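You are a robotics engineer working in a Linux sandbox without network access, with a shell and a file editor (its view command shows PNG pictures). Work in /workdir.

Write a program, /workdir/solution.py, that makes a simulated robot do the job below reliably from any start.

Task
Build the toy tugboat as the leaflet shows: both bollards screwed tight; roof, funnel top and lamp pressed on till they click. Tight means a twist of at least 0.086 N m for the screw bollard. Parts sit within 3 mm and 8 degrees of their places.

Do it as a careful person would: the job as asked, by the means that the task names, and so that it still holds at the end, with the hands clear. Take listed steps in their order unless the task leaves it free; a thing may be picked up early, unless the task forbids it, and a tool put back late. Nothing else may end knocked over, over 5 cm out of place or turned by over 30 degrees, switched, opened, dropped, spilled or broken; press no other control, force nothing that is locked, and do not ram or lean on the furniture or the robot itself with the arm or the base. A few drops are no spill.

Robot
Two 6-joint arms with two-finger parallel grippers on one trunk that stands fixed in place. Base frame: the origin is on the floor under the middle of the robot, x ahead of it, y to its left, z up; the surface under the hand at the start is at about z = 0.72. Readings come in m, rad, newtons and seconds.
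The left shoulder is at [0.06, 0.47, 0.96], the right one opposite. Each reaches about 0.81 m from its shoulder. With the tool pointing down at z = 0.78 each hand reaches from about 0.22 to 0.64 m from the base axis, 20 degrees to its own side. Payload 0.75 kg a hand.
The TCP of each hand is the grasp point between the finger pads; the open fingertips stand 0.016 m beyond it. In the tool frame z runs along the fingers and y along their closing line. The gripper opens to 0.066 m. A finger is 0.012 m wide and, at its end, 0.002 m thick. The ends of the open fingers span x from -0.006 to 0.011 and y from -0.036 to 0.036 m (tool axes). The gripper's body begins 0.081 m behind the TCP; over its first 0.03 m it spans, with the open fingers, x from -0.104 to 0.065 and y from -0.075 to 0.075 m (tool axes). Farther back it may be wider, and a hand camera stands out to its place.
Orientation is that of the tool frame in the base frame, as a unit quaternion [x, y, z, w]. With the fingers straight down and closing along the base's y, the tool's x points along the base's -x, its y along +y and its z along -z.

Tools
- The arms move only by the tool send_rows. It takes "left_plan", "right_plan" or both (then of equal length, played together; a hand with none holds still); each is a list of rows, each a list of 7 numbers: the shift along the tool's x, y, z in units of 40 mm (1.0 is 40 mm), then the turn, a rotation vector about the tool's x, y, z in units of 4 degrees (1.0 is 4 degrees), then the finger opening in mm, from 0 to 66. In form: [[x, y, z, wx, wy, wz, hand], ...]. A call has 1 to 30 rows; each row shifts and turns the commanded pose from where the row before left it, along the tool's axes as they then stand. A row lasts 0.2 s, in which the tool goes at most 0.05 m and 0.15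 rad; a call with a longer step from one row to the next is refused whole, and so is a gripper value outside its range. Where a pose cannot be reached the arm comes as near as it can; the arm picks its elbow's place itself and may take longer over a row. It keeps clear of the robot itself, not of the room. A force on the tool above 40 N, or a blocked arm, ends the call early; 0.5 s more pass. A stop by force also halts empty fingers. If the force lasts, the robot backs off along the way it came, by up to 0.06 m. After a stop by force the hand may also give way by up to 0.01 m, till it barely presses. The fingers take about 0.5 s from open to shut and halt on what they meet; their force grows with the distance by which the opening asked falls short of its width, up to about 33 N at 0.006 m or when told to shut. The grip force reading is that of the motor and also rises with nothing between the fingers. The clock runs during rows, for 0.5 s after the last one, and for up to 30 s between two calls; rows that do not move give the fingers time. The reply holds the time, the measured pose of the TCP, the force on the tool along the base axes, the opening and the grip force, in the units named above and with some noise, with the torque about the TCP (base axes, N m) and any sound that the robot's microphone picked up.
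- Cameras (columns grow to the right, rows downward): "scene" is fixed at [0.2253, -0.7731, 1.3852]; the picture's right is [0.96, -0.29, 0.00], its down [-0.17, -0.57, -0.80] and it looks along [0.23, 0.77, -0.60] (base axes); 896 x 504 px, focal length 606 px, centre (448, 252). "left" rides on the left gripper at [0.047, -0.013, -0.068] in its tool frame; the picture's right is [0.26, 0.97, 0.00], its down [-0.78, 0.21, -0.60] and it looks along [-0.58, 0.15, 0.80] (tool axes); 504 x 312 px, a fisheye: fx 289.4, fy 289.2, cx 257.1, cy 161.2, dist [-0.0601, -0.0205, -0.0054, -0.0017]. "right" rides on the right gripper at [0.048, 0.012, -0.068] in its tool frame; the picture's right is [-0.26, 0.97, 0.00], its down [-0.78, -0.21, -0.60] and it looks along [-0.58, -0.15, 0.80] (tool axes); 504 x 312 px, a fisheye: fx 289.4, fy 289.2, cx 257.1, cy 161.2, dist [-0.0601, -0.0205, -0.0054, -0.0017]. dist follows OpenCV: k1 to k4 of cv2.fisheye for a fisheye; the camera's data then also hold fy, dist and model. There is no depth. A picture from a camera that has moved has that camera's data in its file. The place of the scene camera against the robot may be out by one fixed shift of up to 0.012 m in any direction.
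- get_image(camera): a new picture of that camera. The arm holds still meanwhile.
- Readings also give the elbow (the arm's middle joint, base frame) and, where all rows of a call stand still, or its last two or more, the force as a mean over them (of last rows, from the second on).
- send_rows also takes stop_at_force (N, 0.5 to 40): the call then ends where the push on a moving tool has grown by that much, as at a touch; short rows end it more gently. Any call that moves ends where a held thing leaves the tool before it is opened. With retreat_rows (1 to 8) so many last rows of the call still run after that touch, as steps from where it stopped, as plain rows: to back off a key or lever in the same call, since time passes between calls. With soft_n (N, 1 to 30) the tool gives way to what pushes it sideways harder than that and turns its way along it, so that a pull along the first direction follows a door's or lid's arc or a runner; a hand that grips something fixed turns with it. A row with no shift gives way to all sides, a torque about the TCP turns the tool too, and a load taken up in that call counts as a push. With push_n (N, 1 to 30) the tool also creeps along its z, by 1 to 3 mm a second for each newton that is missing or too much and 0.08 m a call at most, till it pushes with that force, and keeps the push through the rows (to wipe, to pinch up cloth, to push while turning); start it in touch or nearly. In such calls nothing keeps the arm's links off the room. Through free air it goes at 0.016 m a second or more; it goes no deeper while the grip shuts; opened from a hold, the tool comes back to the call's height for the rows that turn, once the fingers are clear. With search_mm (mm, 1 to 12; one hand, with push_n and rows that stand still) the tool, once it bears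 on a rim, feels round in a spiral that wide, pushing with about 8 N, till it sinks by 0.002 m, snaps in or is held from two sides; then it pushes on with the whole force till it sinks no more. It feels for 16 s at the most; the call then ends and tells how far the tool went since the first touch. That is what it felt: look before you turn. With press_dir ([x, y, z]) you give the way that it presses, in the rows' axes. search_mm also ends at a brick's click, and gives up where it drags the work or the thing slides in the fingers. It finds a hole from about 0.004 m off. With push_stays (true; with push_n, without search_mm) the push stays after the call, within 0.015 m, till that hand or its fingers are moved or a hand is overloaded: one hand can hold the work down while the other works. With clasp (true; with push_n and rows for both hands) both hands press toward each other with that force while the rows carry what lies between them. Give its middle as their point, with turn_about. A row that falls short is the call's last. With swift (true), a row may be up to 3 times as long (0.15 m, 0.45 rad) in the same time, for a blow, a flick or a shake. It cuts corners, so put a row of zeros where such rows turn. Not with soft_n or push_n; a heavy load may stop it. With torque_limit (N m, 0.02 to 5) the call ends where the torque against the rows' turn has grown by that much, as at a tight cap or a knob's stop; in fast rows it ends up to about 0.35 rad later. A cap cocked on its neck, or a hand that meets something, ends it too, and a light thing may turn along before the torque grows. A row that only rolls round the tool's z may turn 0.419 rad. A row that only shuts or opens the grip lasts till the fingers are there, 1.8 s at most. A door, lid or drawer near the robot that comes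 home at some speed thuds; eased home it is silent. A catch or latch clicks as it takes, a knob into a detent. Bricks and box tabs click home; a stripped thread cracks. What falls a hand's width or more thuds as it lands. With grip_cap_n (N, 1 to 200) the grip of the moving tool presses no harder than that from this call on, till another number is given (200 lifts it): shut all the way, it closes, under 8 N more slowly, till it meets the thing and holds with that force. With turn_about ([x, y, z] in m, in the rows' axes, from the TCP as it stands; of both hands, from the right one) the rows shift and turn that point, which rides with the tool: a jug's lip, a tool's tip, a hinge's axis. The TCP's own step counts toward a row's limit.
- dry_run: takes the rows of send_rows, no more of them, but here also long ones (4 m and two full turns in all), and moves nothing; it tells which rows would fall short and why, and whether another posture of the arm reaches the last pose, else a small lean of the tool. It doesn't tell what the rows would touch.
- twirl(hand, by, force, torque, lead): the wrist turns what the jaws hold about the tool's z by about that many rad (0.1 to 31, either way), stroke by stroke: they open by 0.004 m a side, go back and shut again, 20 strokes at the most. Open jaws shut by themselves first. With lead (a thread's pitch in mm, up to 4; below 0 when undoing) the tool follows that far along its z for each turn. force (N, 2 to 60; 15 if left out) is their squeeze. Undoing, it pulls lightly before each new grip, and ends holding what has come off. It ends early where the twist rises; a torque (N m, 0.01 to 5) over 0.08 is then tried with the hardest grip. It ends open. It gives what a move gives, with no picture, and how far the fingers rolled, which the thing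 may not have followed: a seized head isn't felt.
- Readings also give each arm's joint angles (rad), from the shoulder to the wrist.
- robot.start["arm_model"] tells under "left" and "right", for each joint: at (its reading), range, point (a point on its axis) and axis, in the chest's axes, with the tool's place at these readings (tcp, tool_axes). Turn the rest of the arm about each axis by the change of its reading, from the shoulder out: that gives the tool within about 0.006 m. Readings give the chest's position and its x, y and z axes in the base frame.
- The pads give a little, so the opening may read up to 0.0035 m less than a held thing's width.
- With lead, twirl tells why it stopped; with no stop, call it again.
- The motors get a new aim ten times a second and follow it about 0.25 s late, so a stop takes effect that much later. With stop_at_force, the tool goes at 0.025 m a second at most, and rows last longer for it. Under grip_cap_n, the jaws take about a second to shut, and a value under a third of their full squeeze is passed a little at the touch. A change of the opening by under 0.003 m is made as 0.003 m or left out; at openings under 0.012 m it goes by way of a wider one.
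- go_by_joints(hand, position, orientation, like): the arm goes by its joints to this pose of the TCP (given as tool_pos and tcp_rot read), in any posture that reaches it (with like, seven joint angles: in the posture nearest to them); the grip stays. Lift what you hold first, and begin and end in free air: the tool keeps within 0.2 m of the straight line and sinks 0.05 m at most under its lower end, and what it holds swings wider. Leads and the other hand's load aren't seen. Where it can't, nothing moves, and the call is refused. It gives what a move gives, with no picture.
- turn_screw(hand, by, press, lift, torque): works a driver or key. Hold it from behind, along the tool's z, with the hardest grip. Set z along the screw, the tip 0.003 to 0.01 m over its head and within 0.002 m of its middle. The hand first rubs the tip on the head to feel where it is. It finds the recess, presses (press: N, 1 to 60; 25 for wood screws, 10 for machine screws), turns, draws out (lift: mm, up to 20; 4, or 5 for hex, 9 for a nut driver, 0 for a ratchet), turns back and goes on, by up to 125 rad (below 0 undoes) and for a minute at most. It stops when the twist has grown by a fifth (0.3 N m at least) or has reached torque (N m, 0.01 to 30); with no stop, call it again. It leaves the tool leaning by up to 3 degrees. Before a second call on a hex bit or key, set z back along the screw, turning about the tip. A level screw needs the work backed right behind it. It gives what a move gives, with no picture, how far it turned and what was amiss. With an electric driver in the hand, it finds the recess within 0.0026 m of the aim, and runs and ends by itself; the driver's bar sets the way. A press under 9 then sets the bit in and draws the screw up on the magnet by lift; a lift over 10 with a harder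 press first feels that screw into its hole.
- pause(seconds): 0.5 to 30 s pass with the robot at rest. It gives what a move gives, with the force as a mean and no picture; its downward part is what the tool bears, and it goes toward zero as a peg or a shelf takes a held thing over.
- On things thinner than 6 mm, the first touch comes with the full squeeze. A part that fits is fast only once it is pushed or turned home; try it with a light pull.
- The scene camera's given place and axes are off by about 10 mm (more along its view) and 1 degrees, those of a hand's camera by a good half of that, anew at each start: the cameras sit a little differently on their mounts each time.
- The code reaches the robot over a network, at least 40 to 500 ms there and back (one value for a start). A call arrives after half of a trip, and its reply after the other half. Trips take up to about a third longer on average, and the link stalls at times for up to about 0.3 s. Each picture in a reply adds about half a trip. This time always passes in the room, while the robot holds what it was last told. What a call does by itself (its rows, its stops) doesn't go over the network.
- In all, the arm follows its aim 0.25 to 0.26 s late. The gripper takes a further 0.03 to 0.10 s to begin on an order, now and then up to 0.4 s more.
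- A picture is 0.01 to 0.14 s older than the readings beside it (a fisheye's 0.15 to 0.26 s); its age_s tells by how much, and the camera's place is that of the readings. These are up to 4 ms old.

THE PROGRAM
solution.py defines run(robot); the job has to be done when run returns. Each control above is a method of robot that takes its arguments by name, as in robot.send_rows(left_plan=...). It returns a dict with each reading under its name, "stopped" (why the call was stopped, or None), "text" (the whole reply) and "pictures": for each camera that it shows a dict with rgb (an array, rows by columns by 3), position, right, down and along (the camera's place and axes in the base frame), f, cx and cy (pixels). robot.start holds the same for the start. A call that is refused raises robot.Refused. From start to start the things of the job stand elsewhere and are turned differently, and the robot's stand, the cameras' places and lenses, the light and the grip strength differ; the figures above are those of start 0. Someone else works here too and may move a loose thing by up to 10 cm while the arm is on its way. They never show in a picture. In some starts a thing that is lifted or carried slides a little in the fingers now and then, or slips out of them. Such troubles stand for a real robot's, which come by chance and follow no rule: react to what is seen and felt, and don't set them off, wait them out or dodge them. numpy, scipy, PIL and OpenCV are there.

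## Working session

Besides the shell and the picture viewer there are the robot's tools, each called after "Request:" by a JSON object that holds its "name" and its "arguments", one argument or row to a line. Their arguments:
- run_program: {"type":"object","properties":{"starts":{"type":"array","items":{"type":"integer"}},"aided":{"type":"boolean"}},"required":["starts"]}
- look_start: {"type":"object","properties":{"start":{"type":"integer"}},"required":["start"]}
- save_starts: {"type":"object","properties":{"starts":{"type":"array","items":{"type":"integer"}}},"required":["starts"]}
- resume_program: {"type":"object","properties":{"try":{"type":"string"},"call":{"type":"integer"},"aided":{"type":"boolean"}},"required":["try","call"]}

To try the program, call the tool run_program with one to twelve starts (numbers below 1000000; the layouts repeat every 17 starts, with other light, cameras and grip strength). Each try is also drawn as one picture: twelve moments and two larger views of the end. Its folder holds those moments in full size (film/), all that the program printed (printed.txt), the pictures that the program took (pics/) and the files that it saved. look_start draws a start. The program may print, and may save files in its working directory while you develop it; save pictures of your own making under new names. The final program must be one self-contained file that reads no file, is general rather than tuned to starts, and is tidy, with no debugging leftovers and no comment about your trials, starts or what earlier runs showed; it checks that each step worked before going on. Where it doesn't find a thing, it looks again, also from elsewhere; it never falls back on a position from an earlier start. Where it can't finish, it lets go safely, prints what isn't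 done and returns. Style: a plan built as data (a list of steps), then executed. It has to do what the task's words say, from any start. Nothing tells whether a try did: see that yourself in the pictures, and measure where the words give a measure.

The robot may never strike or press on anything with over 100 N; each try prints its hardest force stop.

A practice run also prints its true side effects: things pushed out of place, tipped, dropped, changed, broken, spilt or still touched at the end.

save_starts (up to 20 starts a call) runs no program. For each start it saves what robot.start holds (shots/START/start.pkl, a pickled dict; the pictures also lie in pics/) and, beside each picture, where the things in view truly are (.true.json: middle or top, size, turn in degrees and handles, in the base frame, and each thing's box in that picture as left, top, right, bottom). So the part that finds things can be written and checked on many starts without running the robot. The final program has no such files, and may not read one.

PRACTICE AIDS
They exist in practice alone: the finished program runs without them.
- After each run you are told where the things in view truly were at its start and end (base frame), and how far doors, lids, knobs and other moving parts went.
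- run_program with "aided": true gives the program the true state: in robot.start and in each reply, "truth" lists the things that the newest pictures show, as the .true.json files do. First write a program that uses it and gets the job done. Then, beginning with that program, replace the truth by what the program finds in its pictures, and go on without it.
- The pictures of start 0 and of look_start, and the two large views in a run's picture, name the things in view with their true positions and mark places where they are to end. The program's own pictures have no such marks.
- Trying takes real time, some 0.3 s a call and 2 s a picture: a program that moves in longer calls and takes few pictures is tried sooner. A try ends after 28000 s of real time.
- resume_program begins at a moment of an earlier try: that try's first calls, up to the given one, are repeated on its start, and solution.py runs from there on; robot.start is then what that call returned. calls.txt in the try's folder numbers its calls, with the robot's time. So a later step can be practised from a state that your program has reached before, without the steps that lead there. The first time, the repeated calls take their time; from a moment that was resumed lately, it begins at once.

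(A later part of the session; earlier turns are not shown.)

```bash
cd /workdir; cat src/plan.py src/job.py
```

```text
from bench import *
# ---------------------------------------------------------------- choosing grips

FINGER_TOLL = np.array([np.inf, 14, 6, 2, 0.7, 0.2, 0])
PALM_TOLL = np.array([np.inf, np.inf, 30, 10, 4, 1, 0])
RELAY_TOLL, CRAMPED, SWING_STEP = 7.0, 13.0, 0.1
TIP = np.array([3.6, 0.0, 15.9]) * MM
PICK_GAP, RELEASE_GAP, PICK_RISE = 4 * MM, 2 * MM, 30 * MM


def strain(arm, tools):
    """The toll for holding the tool in some poses; it grows near the ends of the joints' travel and near poses that failed."""
    joints = arm.joints_at(tools)
    near = np.stack([(joints[..., 1] - 1.12) / 0.11, (0.75 - joints[..., 2]) / 0.39, (0.7 - joints[..., 4]) / 0.44,
                     (joints[..., 4] - 1.7) / 0.4, (np.abs(joints[..., 3]) - 1.3) / 1.1, (np.abs(joints[..., 5]) - 2.2) / 0.75], -1)
    toll = 4 * (np.maximum(near, 0) ** 2).sum(-1) + 3 * (1 + tools[..., 2, 2]) + 0.05 * joints[..., 5] ** 2
    for pose in arm.shunned:
        close = np.linalg.norm(tools[..., :2, 3] - pose[:2, 3], axis=-1) < 0.02
        toll += 4 * close * np.exp(-((tools[..., :3, :3] - pose[:3, :3]) ** 2).sum((-1, -2)) / 0.2)
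    return np.where(((joints > JOINT_LOW) & (joints < JOINT_HIGH)).all(-1), toll, np.inf)


class Grips:
    """Ways to hold a part: poses of the tool in the part's frame, each with a width and a toll."""

    def __init__(self, kind, given=None):
        given = given or [(tool, pinch.width, pinch.toll) for pinch in kind.pinches for tool in pinch.tools]
        self.kind, self.twins = kind, np.array(kind.twins)
        self.tools, self.widths, self.tolls = map(np.array, zip(*given))

    def possible(self, pose):
        """The pairs of a twin and a grip in which the hand comes from above and keeps clear of the part itself."""
        part = Part(self.kind, frame(rot=pose[:3, :3]))
        tools = part.pose @ self.twins[:, None] @ self.tools
        twin, grip = np.nonzero((tools[..., 2, 2] < -0.2) & (np.abs(tools[..., 2, 1]) < 0.12))
        alone, toll = Ground([part], floor=-1, corner=(-0.17, -0.17), size=(340, 340)), self.tolls[grip].astype(float)
        for width in np.unique(self.widths[grip]):
            some, opening = self.widths[grip] == width, width + 2 * PICK_GAP
            poses = tools[twin[some], grip[some]]
            palm = np.concatenate([PALM_POINTS, PALM_POINTS * (1, -1, 1), paired(KNUCKLE_POINTS, opening)])
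            toll[some] += PALM_TOLL[alone.room(poses, palm)] + np.where(alone.room(poses, paired(FINGER_POINTS, opening)), 0, np.inf)
        keep = np.isfinite(toll)
        return twin[keep], grip[keep], toll[keep]


class Station:
    """A part's pose, with the least toll and the best twin for each arm and grip there."""

    def __init__(self, arms, grips, pose, rise=PICK_RISE, gap=PICK_GAP, possible=None):
        self.arms, self.grips, self.pose, self.gap = arms, grips, pose, gap
        self.twin, self.grip, toll = possible or grips.possible(pose)
        self.tools = pose @ grips.twins[self.twin] @ grips.tools[self.grip]
        self.tolls = np.array([toll + (strain(arm, self.tools) + strain(arm, lifted(self.tools, rise))) / 2 for arm in arms])

    def among(self, ground):
        """Add the toll for coming near other things."""
        for arm, tolls in zip(self.arms, self.tolls):
            for width in np.unique(self.grips.widths):
                some, opening = np.isfinite(tolls) & (self.grips.widths[self.grip] == width), width + 2 * self.gap
                tolls[some] += FINGER_TOLL[ground.room(self.tools[some], paired(FINGER_POINTS, opening))]
                some &= np.isfinite(tolls)
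                tolls[some] += PALM_TOLL[ground.room(self.tools[some], palm_points(arm, opening))]
        return self

    @property
    def least(self):
        least = np.full((len(self.arms), len(self.grips.tools)), np.inf)
        for row, tolls in zip(least, self.tolls):
            np.minimum.at(row, self.grip, tolls)
        return least

    def best_twin(self, arm, grip):
        return self.grips.twins[self.twin[np.where(self.grip == grip, self.tolls[arm], np.inf).argmin()]]


class Move:
    """One carry of a part: by which arm, in which grip, and to which spot on the board if not to its seat."""

    def __init__(self, part, start, end, relay=None, extra=0.0):
        tolls = start.least + end.least
        arm, grip = np.unravel_index(tolls.argmin(), tolls.shape)
        self.part, self.relay, self.toll = part, relay, tolls.min() + extra
        if np.isfinite(self.toll):
            self.arm, self.width = start.arms[arm], start.grips.widths[grip]
            self.tool = start.best_twin(arm, grip) @ start.grips.tools[grip]


def free_spots(bench, ground, kind, rest):
    """Poses in which a part, lying as in `rest`, can be put down on the board with room around it."""
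    on_end = abs(rest[2, 2]) > 0.9
    yaws = np.radians(np.arange(0, 360 / kind.repeats if on_end else 360, 30))
    rest = frame(rot=rest[:3, :3])
    rest = shifted(rest, -UP * carry(rest, kind.shape.vertices)[:, 2].min())
    places = [frame((x, y, 0), rot_z(yaw)) for x in np.arange(-0.28, 0.281, 0.035) for y in np.arange(-0.15, 0.151, 0.03) for yaw in yaws]
    places = np.array(places) @ rest
    corners = np.array(list(np.ndindex(2, 2, 2))) * (kind.shape.high - kind.shape.low) + kind.shape.low
    placed = corners @ places[:, :3, :3].transpose(0, 2, 1) + places[:, None, :3, 3]
    poses = bench.board.pose @ places[(np.abs(placed[..., :2]) < BOARD.shape.high[:2] - 8 * MM).all((1, 2))]
    return poses[ground.room(lifted(poses, 0.014), kind.shape.skin(7 * MM)) == AMPLE]


def best_spot(bench, ground, grips, arms, rests, toll_of, limit=np.inf):
    """The spot on the board for which `toll_of` its station is least."""
    stations = []
    for rest in rests:
        possible = grips.possible(rest)
        stations += [Station(arms, grips, pose, possible=possible) for pose in free_spots(bench, ground, grips.kind, rest)]
    bounds, best = [toll_of(station) for station in stations], (limit, None)
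    for index in np.argsort(bounds)[:60]:
        if bounds[index] < best[0] - 0.5:
            best = min(best, (toll_of(stations[index].among(ground)), stations[index]), key=lambda pair: pair[0])
    return best[1]


def pick_toll(bench, part, ground):
    return Station(bench.arms, Grips(part.kind), part.pose).among(ground).least.min()


def plan_move(bench, part, seat, rise, coming=()):
    """The best next move of a part toward its seat: straight there, or to a spot where it can be gripped anew.

    With parts that are `coming` before it, the move is to a spot that they leave within reach."""
    grips, ground, arms = Grips(part.kind), bench.ground(part), bench.arms
    later = bench.ground(part, coming=coming) if coming else ground
    start, end = Station(arms, grips, part.pose).among(ground), Station(arms, grips, seat, rise, RELEASE_GAP).among(later)
    move, first, last = Move(part, start, end, extra=np.inf if coming else 0.0), start.least, end.least
    limit = move.toll - RELAY_TOLL
    if limit > first.min() + last.min() + 1:
        rests = [rest for rest in part.kind.rests if rest[2, 2] > 0.9 or abs(rest[2, 2]) < 0.5 and not part.upright]
        for onward in (lambda least: (least + last).min(), lambda least: 50 + np.minimum(least.min(1), 9).sum()):
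            spot = best_spot(bench, later, grips, arms, rests, lambda spot: (spot.least + first).min() + onward(spot.least), limit)
            if spot is not None:
                return Move(part, start, spot, spot.pose, RELAY_TOLL + onward(spot.least))
    return move


def track(pose, shift):
    """Poses a few millimetres apart along a straight shift."""
    return pose + np.linspace(0, 1, int(np.linalg.norm(shift) / 0.005) + 2)[:, None, None] * (frame(shift) - np.eye(4))


def plan_drag(bench, part, coming=()):
    """How shut fingertips can draw a part that cannot be gripped to where it can: the arm, its pose and the shift, or None."""
    ground, later, grips = bench.ground(part), bench.ground(part, coming=coming), Grips(part.kind)
    skin, ends = part.shape.skin(4 * MM), []
    poses = [spun(part.pose, turn, part.middle) for turn in ((0,) if part.kind.repeats == ROUND and part.upright else (-0.25, 0.25))]
    possible = [grips.possible(pose) for pose in poses]
    for angle in np.radians(range(0, 360, 10)):
        before = np.inf
        for length in np.arange(0.02, 0.17, 0.015):
            shift = rot_z(angle) @ (length, 0, 0)
            room = ground.room(track(lifted(part.pose, 3 * MM), shift), skin)
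            on_board = (np.abs(carry(inverse(bench.board.pose), part.middle + shift)) < BOARD.shape.high - 0.01)[:2].all()
            if room.min() < min(room[0], 3) or not on_board:
                break
            toll = max(Station(bench.arms, grips, shifted(pose, shift), possible=ways).among(later).least.min()
                       for pose, ways in zip(poses, possible))
            ends.append((max(toll, before) + 40 * length, shift))
            if max(toll, before) < 3:
                break
            before = toll
    touch, best = np.append(part.middle[:2], part.top), (np.inf, None)
    for arm in bench.arms:
        turns = np.array([tool_turn(arm.bearing(touch) + yaw, tilt) @ rot_z(roll) for yaw in np.radians(range(-180, 180, 15))
                          for tilt in np.radians(range(0, 61, 5)) for roll in np.radians(range(-180, 180, 30))])
        tools = np.array([frame(touch - turn @ (TIP - (0.4 * turn[2, 0] * 0.01, 0, 0)), turn) for turn in turns])
        tolls = np.maximum(strain(arm, lifted(tools, -4 * MM)), strain(arm, lifted(tools, PICK_RISE)))
        tools, tolls = tools[np.isfinite(tolls)], tolls[np.isfinite(tolls)]
        hand = [(FINGER_TOLL, paired(FINGER_POINTS, 0)), (PALM_TOLL, palm_points(arm, 0))]
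        crowding = lambda poses: sum(table[ground.room(lifted(poses, -3 * MM), points)] for table, points in hand)
        for index in np.argsort(tolls + crowding(tools))[:12]:
            for toll, shift in sorted(ends, key=lambda end: end[0])[:12]:
                way = track(tools[index], shift)
                toll += crowding(way).max() + max(tolls[index], strain(arm, lifted(way, -4 * MM)).max(), strain(arm, lifted(way, PICK_RISE)).max())
                best = min(best, (toll, (arm, tools[index], shift)), key=lambda pair: pair[0])
    return best[1]


def plan_swing(arms, ground, centre, opening):
    """The longest clockwise swing of a hand round an upright line: the arm, and its poses at steps of SWING_STEP."""
    swings = []
    for arm, tilt in ((arm, tilt) for arm in arms for tilt in np.radians(range(-20, 56, 5))):
        yaws = arm.bearing(centre) + np.arange(np.pi, -np.pi, -SWING_STEP)
        poses = np.array([frame(centre, tool_turn(yaw, tilt)) @ frame(-PAD) for yaw in yaws])
        tolls = np.maximum(strain(arm, poses), strain(arm, lifted(poses, PICK_RISE)))
        good = np.flatnonzero(tolls < 5)
        good = good[(ground.room(poses[good], paired(FINGER_POINTS, opening)) > 3) & (ground.room(poses[good], palm_points(arm, opening)) > 4)]
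        for run in np.split(good, np.flatnonzero(np.diff(good) > 1) + 1):
            spare = max(len(run) - int(np.pi / SWING_STEP), 0) // 2
            run = run[spare:len(run) - spare]
            if len(run) > 3:
                swings.append((len(run) * np.cos(tilt) - tolls[run].mean(), arm, poses[run]))
    if not swings:
        raise Setback("no hand can swing round the bollard")
    return max(swings, key=lambda swing: swing[0])[1:]
from work import *
# ---------------------------------------------------------------- the job

TRIES = 7


class Job:
    """Works through the plan, and keeps count of the parts that are fitted."""

    def __init__(self, robot):
        self.link = Link(robot)
        self.bench = Bench(self.link)
        self.hand, self.fitted, self.on_stud = Hand(self.bench), {}, {}

    @property
    def undone(self):
        return [step for step in STEPS if self.fitted.get(step.name) not in self.bench.parts]

    def seat(self, step):
        return self.fitted[step.host].pose @ step.offset

    def persist(self, name, action, *arguments):
        """Do something, and after a setback get clear and take it up anew."""
        for count in range(TRIES):
            try:
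                if count:
                    self.hand.recover()
                return action(*arguments)
            except Setback as trouble:
                note('!! setback', name, str(trouble))  #DEV
                print(f"{name}: {trouble}")
        raise Setback(f"{name} keeps going wrong")

    def survey(self):
        self.bench.survey()
        self.fitted["hull"] = self.bench.hull

    def shift(self, part, move, coming=()):
        """Make a planned move, but drag a part that is too hemmed in for it; tells whether the part is now in the hand."""
        bench, hand = self.bench, self.hand
        drag = plan_drag(bench, part, coming) if pick_toll(bench, part, bench.ground(part)) > CRAMPED else None
        if drag:
            note(part.kind.name, 'drag', drag[0].side, np.degrees(np.pi - lean(drag[1])), drag[2] / MM)  #DEV
            hand.drag(part, *drag)
        elif np.isfinite(move.toll):
            note(part.kind.name, move.arm.side, 'tilt', np.degrees(np.arctan2(-(part.pose @ move.tool)[2, 0], -(part.pose @ move.tool)[2, 2])), 'toll', move.toll, 'relay' * (move.relay is not None))  #DEV
            hand.take(move)
            if move.relay is not None:
                hand.set_down(move.relay)
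        elif not coming:
            raise Setback(f"there is no way to grip the {part.kind.name}")
        return hand.part is part

    def clear_the_way(self):
        """Move the parts that would be hard to reach by the time they are needed."""
        bench, built = self.bench, {"hull": self.bench.hull}
        for index, step in enumerate(STEPS):
            seat, coming = built[step.host].pose @ step.offset, list(built.values())
            used = [part for part in bench.parts if not part.fitted and all(part.kind is not later.kind for later in STEPS[index:])]
            for _ in range(3):
                bench.seek()
                tolls = {part: pick_toll(bench, part, bench.ground(part, *used, coming=coming)) for part in bench.loose(step.kind)}
                for part in [part for part, toll in tolls.items() if toll > 6][:2]:
                    if tolls[part] > min(pick_toll(bench, part, bench.ground(part)) + 4, CRAMPED):
                        self.shift(part, plan_move(bench, part, seat, step.depth + 0.015, coming), coming)
                        break
                else:
                    break
            built[step.name] = Part(step.kind, seat)

    def fetch(self, step):
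        """Get a part for a step into the hand, in a grip that suits its seat."""
        bench = self.bench
        for _ in range(5):
            bench.seek(everywhere=not bench.loose(step.kind))
            moves = [plan_move(bench, part, self.seat(step), step.depth + 0.015) for part in bench.loose(step.kind)]
            if not moves:
                raise Setback(f"no {step.kind.name} is to be seen")
            move = min(moves, key=lambda move: move.toll)
            if self.shift(move.part, move):
                return move.part
        raise Setback(f"the {step.kind.name} cannot be gripped the right way")

    def carry_out(self, step):
        hand, part = self.hand, self.on_stud.get(step.name)
        note('STEP', step.name)  #DEV
        if part not in self.bench.parts:
            part = self.fetch(step)
            went_in = hand.put(step, lambda: self.seat(step), self.fitted[step.host])
            hand.let_go()
            seat, above = self.seat(step), step.rests * (step.fasten == "screw")
            if not hand.sits(part, seat, (part.pose, lifted(seat, above or min(step.depth, 5 * MM))), above):
                raise Setback(f"the {step.kind.name} does not sit in its place")
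            if step.fasten == "press" and not went_in:
                raise Setback(f"the {step.kind.name} did not click")
        if step.fasten == "screw":
            self.on_stud[step.name] = part
            hand.screw(part, self.seat(step))
            if not hand.sits(part, self.seat(step), (lifted(self.seat(step), 4 * MM),)):
                raise Setback("the bollard is not right down")
        part.pose, part.fitted, self.fitted[step.name] = self.seat(step), True, part

    def inspect(self):
        """Look the boat over from both sides; a part that has left its place counts as lost."""
        bench, hand, shots = self.bench, self.hand, []
        for hand.arm in bench.arms:
            ground, eyes = bench.ground(), []
            for _ in range(2):
                joints = viewpoint(hand.arm, ground, bench.hull.pose[:3, 3] + (0, 0.02, 0.09), 0.25, eyes, 0.8)
                if joints is not None:
                    bench.travel(hand.arm, joints, ground)
                    shots.append(hand.look())
                    eyes.append(shots[-1].camera[:3, 3])
        note('inspect', *shots)  #DEV
        for step in STEPS:
            part = self.fitted[step.name]
            seat = part.pose
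            worth, count = merit(shots, bench.parts, part, SEATED)
            note('  ', step.name, worth, count, np.array(part.misfit(seat)) / (MM, MM, np.pi / 180))  #DEV
            if count > 40 and (worth < LIKELY or (np.array(part.misfit(seat)) > (3 * MM, 3 * MM, 0.14)).any()):
                if not hand.sits(part, seat, (part.pose,)):
                    print(f"{step.name}: it seems to have left its place")
            part.pose = seat

    def build(self):
        self.persist("survey", self.survey)
        self.persist("clearing the way", self.clear_the_way)
        for _ in range(2):
            for step in self.undone:
                self.persist(step.name, self.carry_out, step)
            self.persist("inspection", self.inspect)
            if not self.undone:
                break

    def wind_up(self):
        self.hand.recover()
        for arm in self.bench.arms:
            self.bench.park(arm)


def run(robot):
    job = Job(robot)
    for action in (job.build, lambda: job.persist("winding up", job.wind_up)):
        try:
            action()
        except Setback as trouble:
            print(f"Giving up: {trouble}.")
    print("Not done: " + ", ".join(step.name for step in job.undone) + "." if job.undone else "The tugboat is built.")
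```

```bash
cd /workdir; cat src/work.py
```

```text
from steps import *
# ---------------------------------------------------------------- picking and placing

STANDING = np.array([3 * MM, 0.4 * MM, 0.2 * MM, 0.012, 0.006, 0.012])
STEADY = np.array([0.3 * MM, 0.3 * MM, 0.4 * MM, 0.012, 0.008, 0.012])
SLIPPING = np.array([1 * MM, 0.3 * MM, 3 * MM, 0.012, 0.06, 0.012])
SEATED = np.array([1.5 * MM] * 3 + [0.03, 0.03, 0.05])
ON_STUD = np.array([0.7 * MM, 0.7 * MM, 4 * MM, 0.01, 0.01, 0.01])
TIGHT, THREAD, SCREW_GRIP, SCREW_GAP = 0.086, 1.25 * MM / (2 * np.pi), 20, 5 * MM
PRESSES = (8, 13, 18, 23, 28, 33)
CENTRE = np.zeros((1, 3))


class Hand:
    """The arm at work, the part that it holds, and the pose that it is steering for."""

    def __init__(self, bench):
        self.bench, self.arm, self.part = bench, None, None
        self.hold, self.width, self.share = np.eye(4), 0.0, 0.0
        self.goal, self.marks, self.owed = np.eye(4), CENTRE, 0.0

    @property
    def load(self):
        return carry(self.hold, self.part.shape.skin(5 * MM)) if self.part else NOTHING

    @property
    def points(self):
        return np.concatenate([hand_points(self.arm, self.width if self.part else self.arm.grip), self.load])

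    @property
    def aside(self):
        return self.arm.offset(self.goal, self.marks)[0]

    @property
    def height(self):
        return self.arm.offset(self.goal, self.marks)[1]

    @property
    def emptied(self):
        return self.part is not None and self.arm.opening < self.width - 4 * MM

    def find_in_hand(self, shot, spread, starts):
        """The best fit of the held part from some starts, each a shift across the fingers, a shift down and a pitch."""
        tool, part = self.arm.pose, self.part
        pad = frame(carry(tool, PAD), tool_turn(np.arctan2(-tool[0, 1], tool[1, 1]), 0))
        company, found = around(self.bench.parts, part), []
        for across, down, pitch in starts:
            part.pose = pad @ frame((across * MM, 0, down * MM), rot_y(pitch)) @ inverse(pad) @ tool @ self.hold
            share = fit([shot], company, [part], spread, (8, 5, 3, 2) if len(starts) > 1 else (3, 2), pad, True)[0]
            moved = step_of(inverse(pad) @ part.pose @ inverse(tool @ self.hold) @ pad)
            found.append((share - 0.01 * np.linalg.norm(moved / (MM, MM, MM, 0.05, 0.05, 0.05)), inverse(tool) @ part.pose))
            found[-1] += (moved,)  #DEV
        note('    in hand', len(starts), *max(found, key=lambda trial: trial[0])[::2])  #DEV
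        return max(found, key=lambda trial: trial[0])[:2]

    def look(self, *doubtful, **options):
        """Take a picture; a part in the hand is found anew in it."""
        arm, part = self.arm, self.part
        if not part:
            return self.bench.look(arm, *doubtful, **options)
        if self.emptied:
            raise Setback(f"the {part.kind.name} has slipped out")
        part.pose = arm.pose @ self.hold
        shot = self.bench.look(arm, part, *doubtful, **options)
        if not self.share:
            self.share, self.hold = self.find_in_hand(shot, STANDING, [(across, 0, 0) for across in (0, -2.5, 2.5)])
        else:
            share, hold = self.find_in_hand(shot, STEADY, [(0, 0, 0)])
            if share < max(self.share - 0.12, 0.4):
                starts = [(0, 0, 0), (0, 4, 0), (0, -4, 0), (3, 0, 0), (-3, 0, 0), (0, 0, 0.15), (0, 0, -0.15)]
                share, hold = max((share + 0.05, hold), self.find_in_hand(shot, SLIPPING, starts), key=lambda trial: trial[0])
            self.hold = hold
        part.pose = arm.pose @ self.hold
        note('  look', shot.quality, 'trim', step_of(inverse(arm.pose) @ arm.trim @ arm.pose), 'host', shot.moved, shot)  #DEV
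        return shot

    def confirm(self, part, spread=NEARBY * (0.5, 0.5, 1, 1, 1, 0.3)):
        """See that a part is where it is thought to be, and correct its place."""
        before = part.pose  #DEV
        shot = self.look(part)
        worth, count = merit([shot], self.bench.parts, part, spread, (12, 8, 5, 3, 2))
        note('  look', shot.quality, 'trim', step_of(inverse(self.arm.pose) @ self.arm.trim @ self.arm.pose), 'part', (worth, count), step_of(inverse(before) @ part.pose), shot)  #DEV
        if worth < LIKELY and count > 25:
            self.bench.lose(part)
            raise Setback(f"the {part.kind.name} is not where it was")

    def sits(self, part, seat, starts, above=0.0):
        """Find a part that is in its place or at one of the `starts`; tells whether it sits there, or up to `above` higher."""
        bench, shots = self.bench, [self.look(part)]
        for slack in (1.0, 1.4):
            trials = []
            for part.pose in (seat, *starts):
                trials.append((merit(shots, bench.parts, part, SEATED)[0], part.pose))
            worth, part.pose = max(trials, key=lambda trial: trial[0])
            aside, height, turn = part.misfit(seat)
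            note('  sits?', np.array([t[0] for t in trials]) * 100, aside / MM, height / MM, np.degrees(turn), shots[-1])  #DEV
            if worth * slack > 0.8 and max(aside, height - above, -height) < 1.8 * MM * slack and turn < 0.07 * slack:
                return True
            ground = bench.ground()
            joints = viewpoint(self.arm, ground, part.middle, 0.16, [shots[0].camera[:3, 3]], 0.85) if slack == 1 else None
            if joints is not None:
                bench.travel(self.arm, joints, ground)
                shots.append(self.look(part))
        if worth < LIKELY:
            bench.lose(part)
        return False

    def clearance(self, goal, ground, least):
        """How far above a pose the hand and its load are clear of everything, as far as the arm reaches."""
        heights = np.arange(least, 0.12, 0.005)
        poses = np.array([lifted(goal, height) for height in heights])
        count = max(int(np.cumprod(self.arm.reaches(poses)).sum()), 1)
        return heights[ground.room(poses[:count], self.points).argmax()]

    def vantage(self, goal, ground, height):
        """A pose above the goal, drawn back so that the camera sees where the fingers are going."""
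        above, tilt = lifted(goal, height), np.pi - lean(goal)
        backward = unit(-goal[:3, 2] * (1, 1, 0)) * min(height * np.tan(max(tilt - 0.25, 0)), 0.04) * (goal[2, 0] < 0)
        for share in (1, 0.5):
            poses = np.array([shifted(above, backward * share * k) for k in (0, 0.5, 1)])
            room = ground.room(poses, self.points)
            if self.arm.reaches(poses).all() and room.min() == room[0]:
                return poses[-1]
        return above

    def opening_for(self, pose, width, ground):
        """The opening that leaves the fingers about as much room on their outer sides as toward a part between them."""
        openings = np.minimum(width + 2 * np.array([2.5, 4, 6, 8]) * MM, WIDE_OPEN)
        rooms = [ground.room(pose[None], paired(FINGER_POINTS, opening))[0] for opening in openings]
        return openings[np.minimum((openings - width) / 2, np.array([0, 1, 2, 3, 5, 8, 8])[rooms] * MM).argmax()]

    def approach(self, goal, least):
        """Go to where the camera sees a goal from above; gives the height over the goal."""
        ground = self.bench.ground(self.part)
        height = self.clearance(goal, ground, least)
        joints = self.arm.joints_at(self.vantage(goal, ground, height))
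        if not np.isfinite(joints).all():
            raise Setback(f"the {self.arm.side} arm is too short")
        self.bench.travel(self.arm, joints, ground, self.load)
        return height

    def come_down(self, goal, marks, start, end):
        """Go over the goal at one height and straight down to another."""
        self.goal, self.marks, self.owed = goal, marks, 0.0
        self.arm.follow(self.arm.lines(lifted(goal, start), lifted(goal, end)), settle=3 if self.part else 1)

    def steer(self, drop=0.0, circle=0.0):
        """Steer for the goal, and keep count of how far the arm has fallen short on its way down: that is how hard it pushes."""
        before = self.height
        self.arm.steer(self.goal, self.marks, drop, circle)
        sunk = max(before - self.height, 0)
        self.owed = max(drop - sunk + self.owed * (sunk < max(0.6 * drop, 1.5 * MM)), 0)
        note('    steer', drop / MM, circle / MM, (carry(self.arm.pose, self.marks) - carry(self.goal, self.marks)).mean(0) / MM, self.aside / MM, 'owed', self.owed / MM, 'F', self.arm.force)  #DEV

    def centre(self, within, times=3):
        for _ in range(times):
            if self.aside > within:
                self.steer()

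    def lower(self, height, give=5 * MM, stride=10 * MM, guided=-1.0):
        """Go down till the marks are at a height over their places, or till the arm is held up by `give`.

        Below the height `guided` the seat leads the part, and the goal gives way to it."""
        for _ in range(40):
            gap = self.height - height
            if gap < 0.7 * MM or self.owed > give:
                break
            self.steer(np.clip(gap - self.owed, 1.5 * MM, stride - self.owed))
            if self.height < guided:
                self.goal = shifted(self.goal, (carry(self.arm.pose, self.marks) - carry(self.goal, self.marks)).mean(0) * (0.3, 0.3, 0))

    def rise(self, least=25 * MM):
        """Go straight up till all is clear, and back to where the place just left shows."""
        arm, start, ground = self.arm, self.arm.pose, self.bench.ground(self.part)
        height = self.clearance(start, ground, least)
        try:
            path = arm.lines(lifted(start, height), self.vantage(start, ground, height), pace=0.7)
        except Setback:
            path = arm.path_to(arm.joints, raised(arm, arm.joints, start[2, 3] + height), 0.5)
        arm.follow(path, free=False, settle=0 if self.part else 2)

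    def take(self, move):
        arm, part = move.arm, move.part
        self.arm, arm.grip = arm, self.opening_for(part.pose @ move.tool, move.width, self.bench.ground(part))
        height = self.approach(part.pose @ move.tool, PICK_RISE)
        self.confirm(part)
        goal = part.pose @ move.tool
        arm.shunned.append(goal)
        self.come_down(goal, PAD + np.outer((-0.5, 0.5), (0, move.width, 0)), height, min(part.top - carry(goal, PAD)[2] + 8 * MM, height - 10 * MM))
        self.centre(max((arm.grip - move.width) / 4, 1.5 * MM))
        self.lower(MM)
        self.centre(1.5 * MM, 1)
        if self.height > 3 * MM:
            raise Setback(f"the fingers did not get down beside the {part.kind.name}")
        arm.set_grip(0, grip_cap_n=200)
        note('  gripped', arm.opening / MM, move.width / MM, self.aside / MM, self.height / MM)  #DEV
        if not -5 * MM < arm.opening - move.width < 2 * MM:
            raise Setback(f"the fingers did not close on the {part.kind.name}")
        seen = carry(inverse(arm.pose) @ goal, PAD)
        self.part, self.width, self.share = part, arm.opening + MM, 0.0
        self.hold = frame((seen[0], 0, seen[2])) @ frame(-PAD) @ inverse(move.tool)
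        self.look(spread=DRIFT / 2)
        self.rise(PICK_RISE)
        arm.shunned.pop()

    @property
    def grips(self):
        return Grips(self.part.kind, [(inverse(self.hold), self.width, 0)])

    def bring(self, place, depth, marks, host=None):
        """Hold the part just over its place; gives a function that takes aim anew from a fresh picture."""
        station = Station([self.arm], self.grips, place(), depth + 0.012, RELEASE_GAP).among(self.bench.ground(self.part))
        if not np.isfinite(station.least.min()):
            raise Setback(f"the {self.part.kind.name} cannot be placed as it is held")
        twin = station.best_twin(0, 0)

        def take_aim(spread=DRIFT / 2):
            self.look(spread=spread, host=host)
            self.goal, self.marks = place() @ twin @ inverse(self.hold), carry(self.hold @ inverse(twin), marks)

        height = self.approach(place() @ twin @ inverse(self.hold), depth + 0.025)
        take_aim(DRIFT)
        self.come_down(self.goal, self.marks, height, depth + 9 * MM)
        take_aim()
        return take_aim

    def insert(self, step, take_aim):
        """Lower the part into its seat, feeling round for the way in wherever it is held up; tells whether it went in."""
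        self.centre(1.2 * MM)
        self.lower(step.depth + 2.5 * MM)
        self.centre(1.0 * MM, 1)
        for count in range(10):
            self.lower(step.rests - 3 * MM, 3 * MM, 5 * MM, step.depth - 3 * MM)
            if self.height < step.rests + (min(2.5 * MM, (step.depth - step.rests) / 2) if count else 0.7 * MM):
                return self.aside < 6 * MM
            if count % 3 == 2:
                take_aim()
            elif count > 5:
                self.goal = shifted(self.goal, rot_z(2.4 * count) @ (2 * MM, 0, 0))
            self.steer(max(4.5 * MM - self.owed, MM * (self.owed < 7 * MM)), min(3 + count, 7) * MM)
        return False

    def press(self):
        """Push the part down ever harder, till it clicks."""
        arm, clicks, start = self.arm, self.arm.link.clicks, self.arm.pose
        for force in PRESSES:
            arm.push(start, self.marks.mean(0), force)
            note('  press', force, self.height / MM, self.aside / MM, arm.force, str({k: v for k, v in arm.link.reply.items() if not k.startswith(('left', 'right', 'chest', 'pictures', 'text', 'truth', 'clock', 'stopped'))}))  #DEV
            if arm.link.clicks > clicks or self.height < -6 * MM:
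                break

    def put(self, step, place, host):
        """Put the held part in its place and, if that is asked, press it on; tells whether all went well."""
        clicks, take_aim = self.arm.link.clicks, self.bring(place, step.depth, step.marks, host)
        for again in range(3):
            if again:
                self.come_down(self.goal, self.marks, step.depth + 9 * MM, step.depth + 9 * MM)
                take_aim()
            went_in = self.insert(step, take_aim)
            if step.fasten == "press":
                if self.arm.link.clicks == clicks and self.height < step.depth + 2 * MM and self.aside < 4 * MM:
                    self.press()
                went_in = self.arm.link.clicks > clicks
            note('  put', went_in, self.height / MM, self.aside / MM)  #DEV
            if went_in or self.height < step.depth - 4 * MM and self.aside < 4 * MM and (again or step.fasten != "press"):
                return went_in
            self.arm.ease_off()
        self.arm.shunned.append(self.goal)
        raise Setback(f"the {self.part.kind.name} did not go in")

    def let_go(self):
        arm, part = self.arm, self.part
        arm.ease_off()
        part.pose, self.part = arm.pose @ self.hold, None
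        arm.set_grip(self.opening_for(arm.pose, self.width, self.bench.ground(part)))
        note('  opened', arm.opening / MM, arm.grip / MM, (arm.pose @ self.hold - part.pose)[:3, 3] / MM)  #DEV
        self.rise()

    def set_down(self, pose):
        part = self.part
        self.bring(lambda: pose, 0.0, CENTRE)
        self.lower(-3 * MM, 2.5 * MM, 5 * MM)
        if self.height > 4.5 * MM:
            raise Setback(f"something is in the way of the {part.kind.name}")
        resting = lifted(self.arm.pose @ inverse(self.goal), -self.height) @ self.goal @ self.hold
        self.let_go()
        part.pose = shifted(self.goal @ self.hold, (resting - self.goal @ self.hold)[:3, 3] * (1, 1, 0))
        self.confirm(part)

    def put_away(self):
        """Put the held part on a free spot of the board, upright if the grip allows it."""
        part, here = self.part, self.arm.pose[:3, 3]
        for rests in (part.kind.rests[:1], part.kind.rests[1:]):
            spot = best_spot(self.bench, self.bench.ground(part), self.grips, [self.arm], rests,
                             lambda spot: spot.least.min() + 10 * np.linalg.norm(spot.pose[:3, 3] - here))
            if spot is not None:
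                return self.set_down(spot.pose)
        self.goal, self.marks, self.owed = lifted(self.arm.pose, -0.3), PAD[None], 0.0
        self.lower(0.0, 3 * MM, 8 * MM)
        self.let_go()
        self.bench.lose(part)

    def recover(self):
        """After a setback: get clear of the work, with an empty hand."""
        arm = self.arm
        if arm is None:
            return
        arm.ease_off()
        if self.emptied:
            self.bench.lose(self.part, carry(arm.pose, PAD))
            self.part = None
        if not self.part and arm.grip == 0:
            arm.set_grip(arm.opening + 6 * MM)
        if self.bench.ground(self.part).room(arm.pose[None], self.points)[0] < AMPLE:
            self.rise()
        if self.part:
            self.put_away()

    def drag(self, part, arm, tool, shift):
        """Draw a part along the board with the shut fingertips on its top, and find it again."""
        self.arm, arm.grip, before = arm, 0.0, part.middle
        height = self.approach(tool, PICK_RISE)
        self.confirm(part)
        self.come_down(shifted(tool, part.middle - before), TIP[None], height, 10 * MM)
        self.centre(1.5 * MM)
        self.lower(-8 * MM, 3 * MM, 5 * MM)
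        start = lifted(arm.pose, -5 * MM)
        arm.follow(arm.lines(start, shifted(start, shift), pace=0.4), free=False)
        note('  dragged', shift / MM, (arm.pose - start)[:3, 3] / MM, arm.force)  #DEV
        self.bench.lose(part, part.middle + shift / 2)
        self.rise(PICK_RISE)
        self.bench.seek()

    def screw(self, part, seat):
        """Turn a bollard down its stud stroke by stroke, the last of the way by feel, till the twist is well over TIGHT."""
        pinch = part.kind.pinches[0]
        opening = pinch.width + 2 * SCREW_GAP
        arm, swing = plan_swing(self.bench.arms, self.bench.ground(part), carry(seat, pinch.point), opening)
        self.arm, arm.grip = arm, opening
        height = self.approach(swing[0], 0.04)
        self.confirm(part, ON_STUD)
        to_go = max(part.pose[2, 3] - seat[2, 3], 0) / THREAD
        note('  screw', arm.side, len(swing), np.degrees(np.arccos(-swing[0][2, 2])), step_of(inverse(seat) @ part.pose), 'to go', to_go)  #DEV
        swing[:, :2, 3] += part.pose[:2, 3] - seat[:2, 3]
        self.come_down(swing[0], PAD[None], height, to_go * THREAD + 15 * MM)
        self.centre(1.5 * MM)
        self.lower(to_go * THREAD + MM)
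        resisted = False
        while to_go > -4 * np.pi:
            poses = lifted(swing, max(to_go - 1, 0) * THREAD)
            self.centre(1.8 * MM, 2)
            arm.set_grip(0, grip_cap_n=SCREW_GRIP)
            if abs(arm.opening - pinch.width) > 2.5 * MM:
                break
            at, twists = 0, []
            while at < len(poses) - 1 and not (resisted and at > 2):
                count = 1 if resisted else max(int((to_go - np.pi) / SWING_STEP), 3)
                path = arm.joints_at(poses[at + 1:at + 1 + count])
                arm.follow(path, free=False)
                at, to_go = at + len(path), to_go - len(path) * SWING_STEP
                twists.append(arm.twist)
                if arm.twist > TIGHT + 0.03 or arm.offset(poses[at], self.marks)[0] > 4 * MM:
                    break
            note('    stroke', at, 'to go', to_go, np.array(twists) * 100, np.array(arm.offset(poses[at], self.marks)) / MM, arm.opening / MM, arm.force)  #DEV
            tight = resisted and max(twists) > TIGHT + 0.06
            resisted = at < len(poses) - 1 and (not resisted or max(twists) > TIGHT + 0.03)
            arm.ease_off()
            arm.set_grip(opening)
            part.pose = lifted(seat, max(to_go, 0) * THREAD)
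            if tight:
                return self.rise()
            arm.follow(arm.joints_at(poses[list(range(at, -1, -1)) + [0]]))
        raise Setback("the bollard did not come tight")
```

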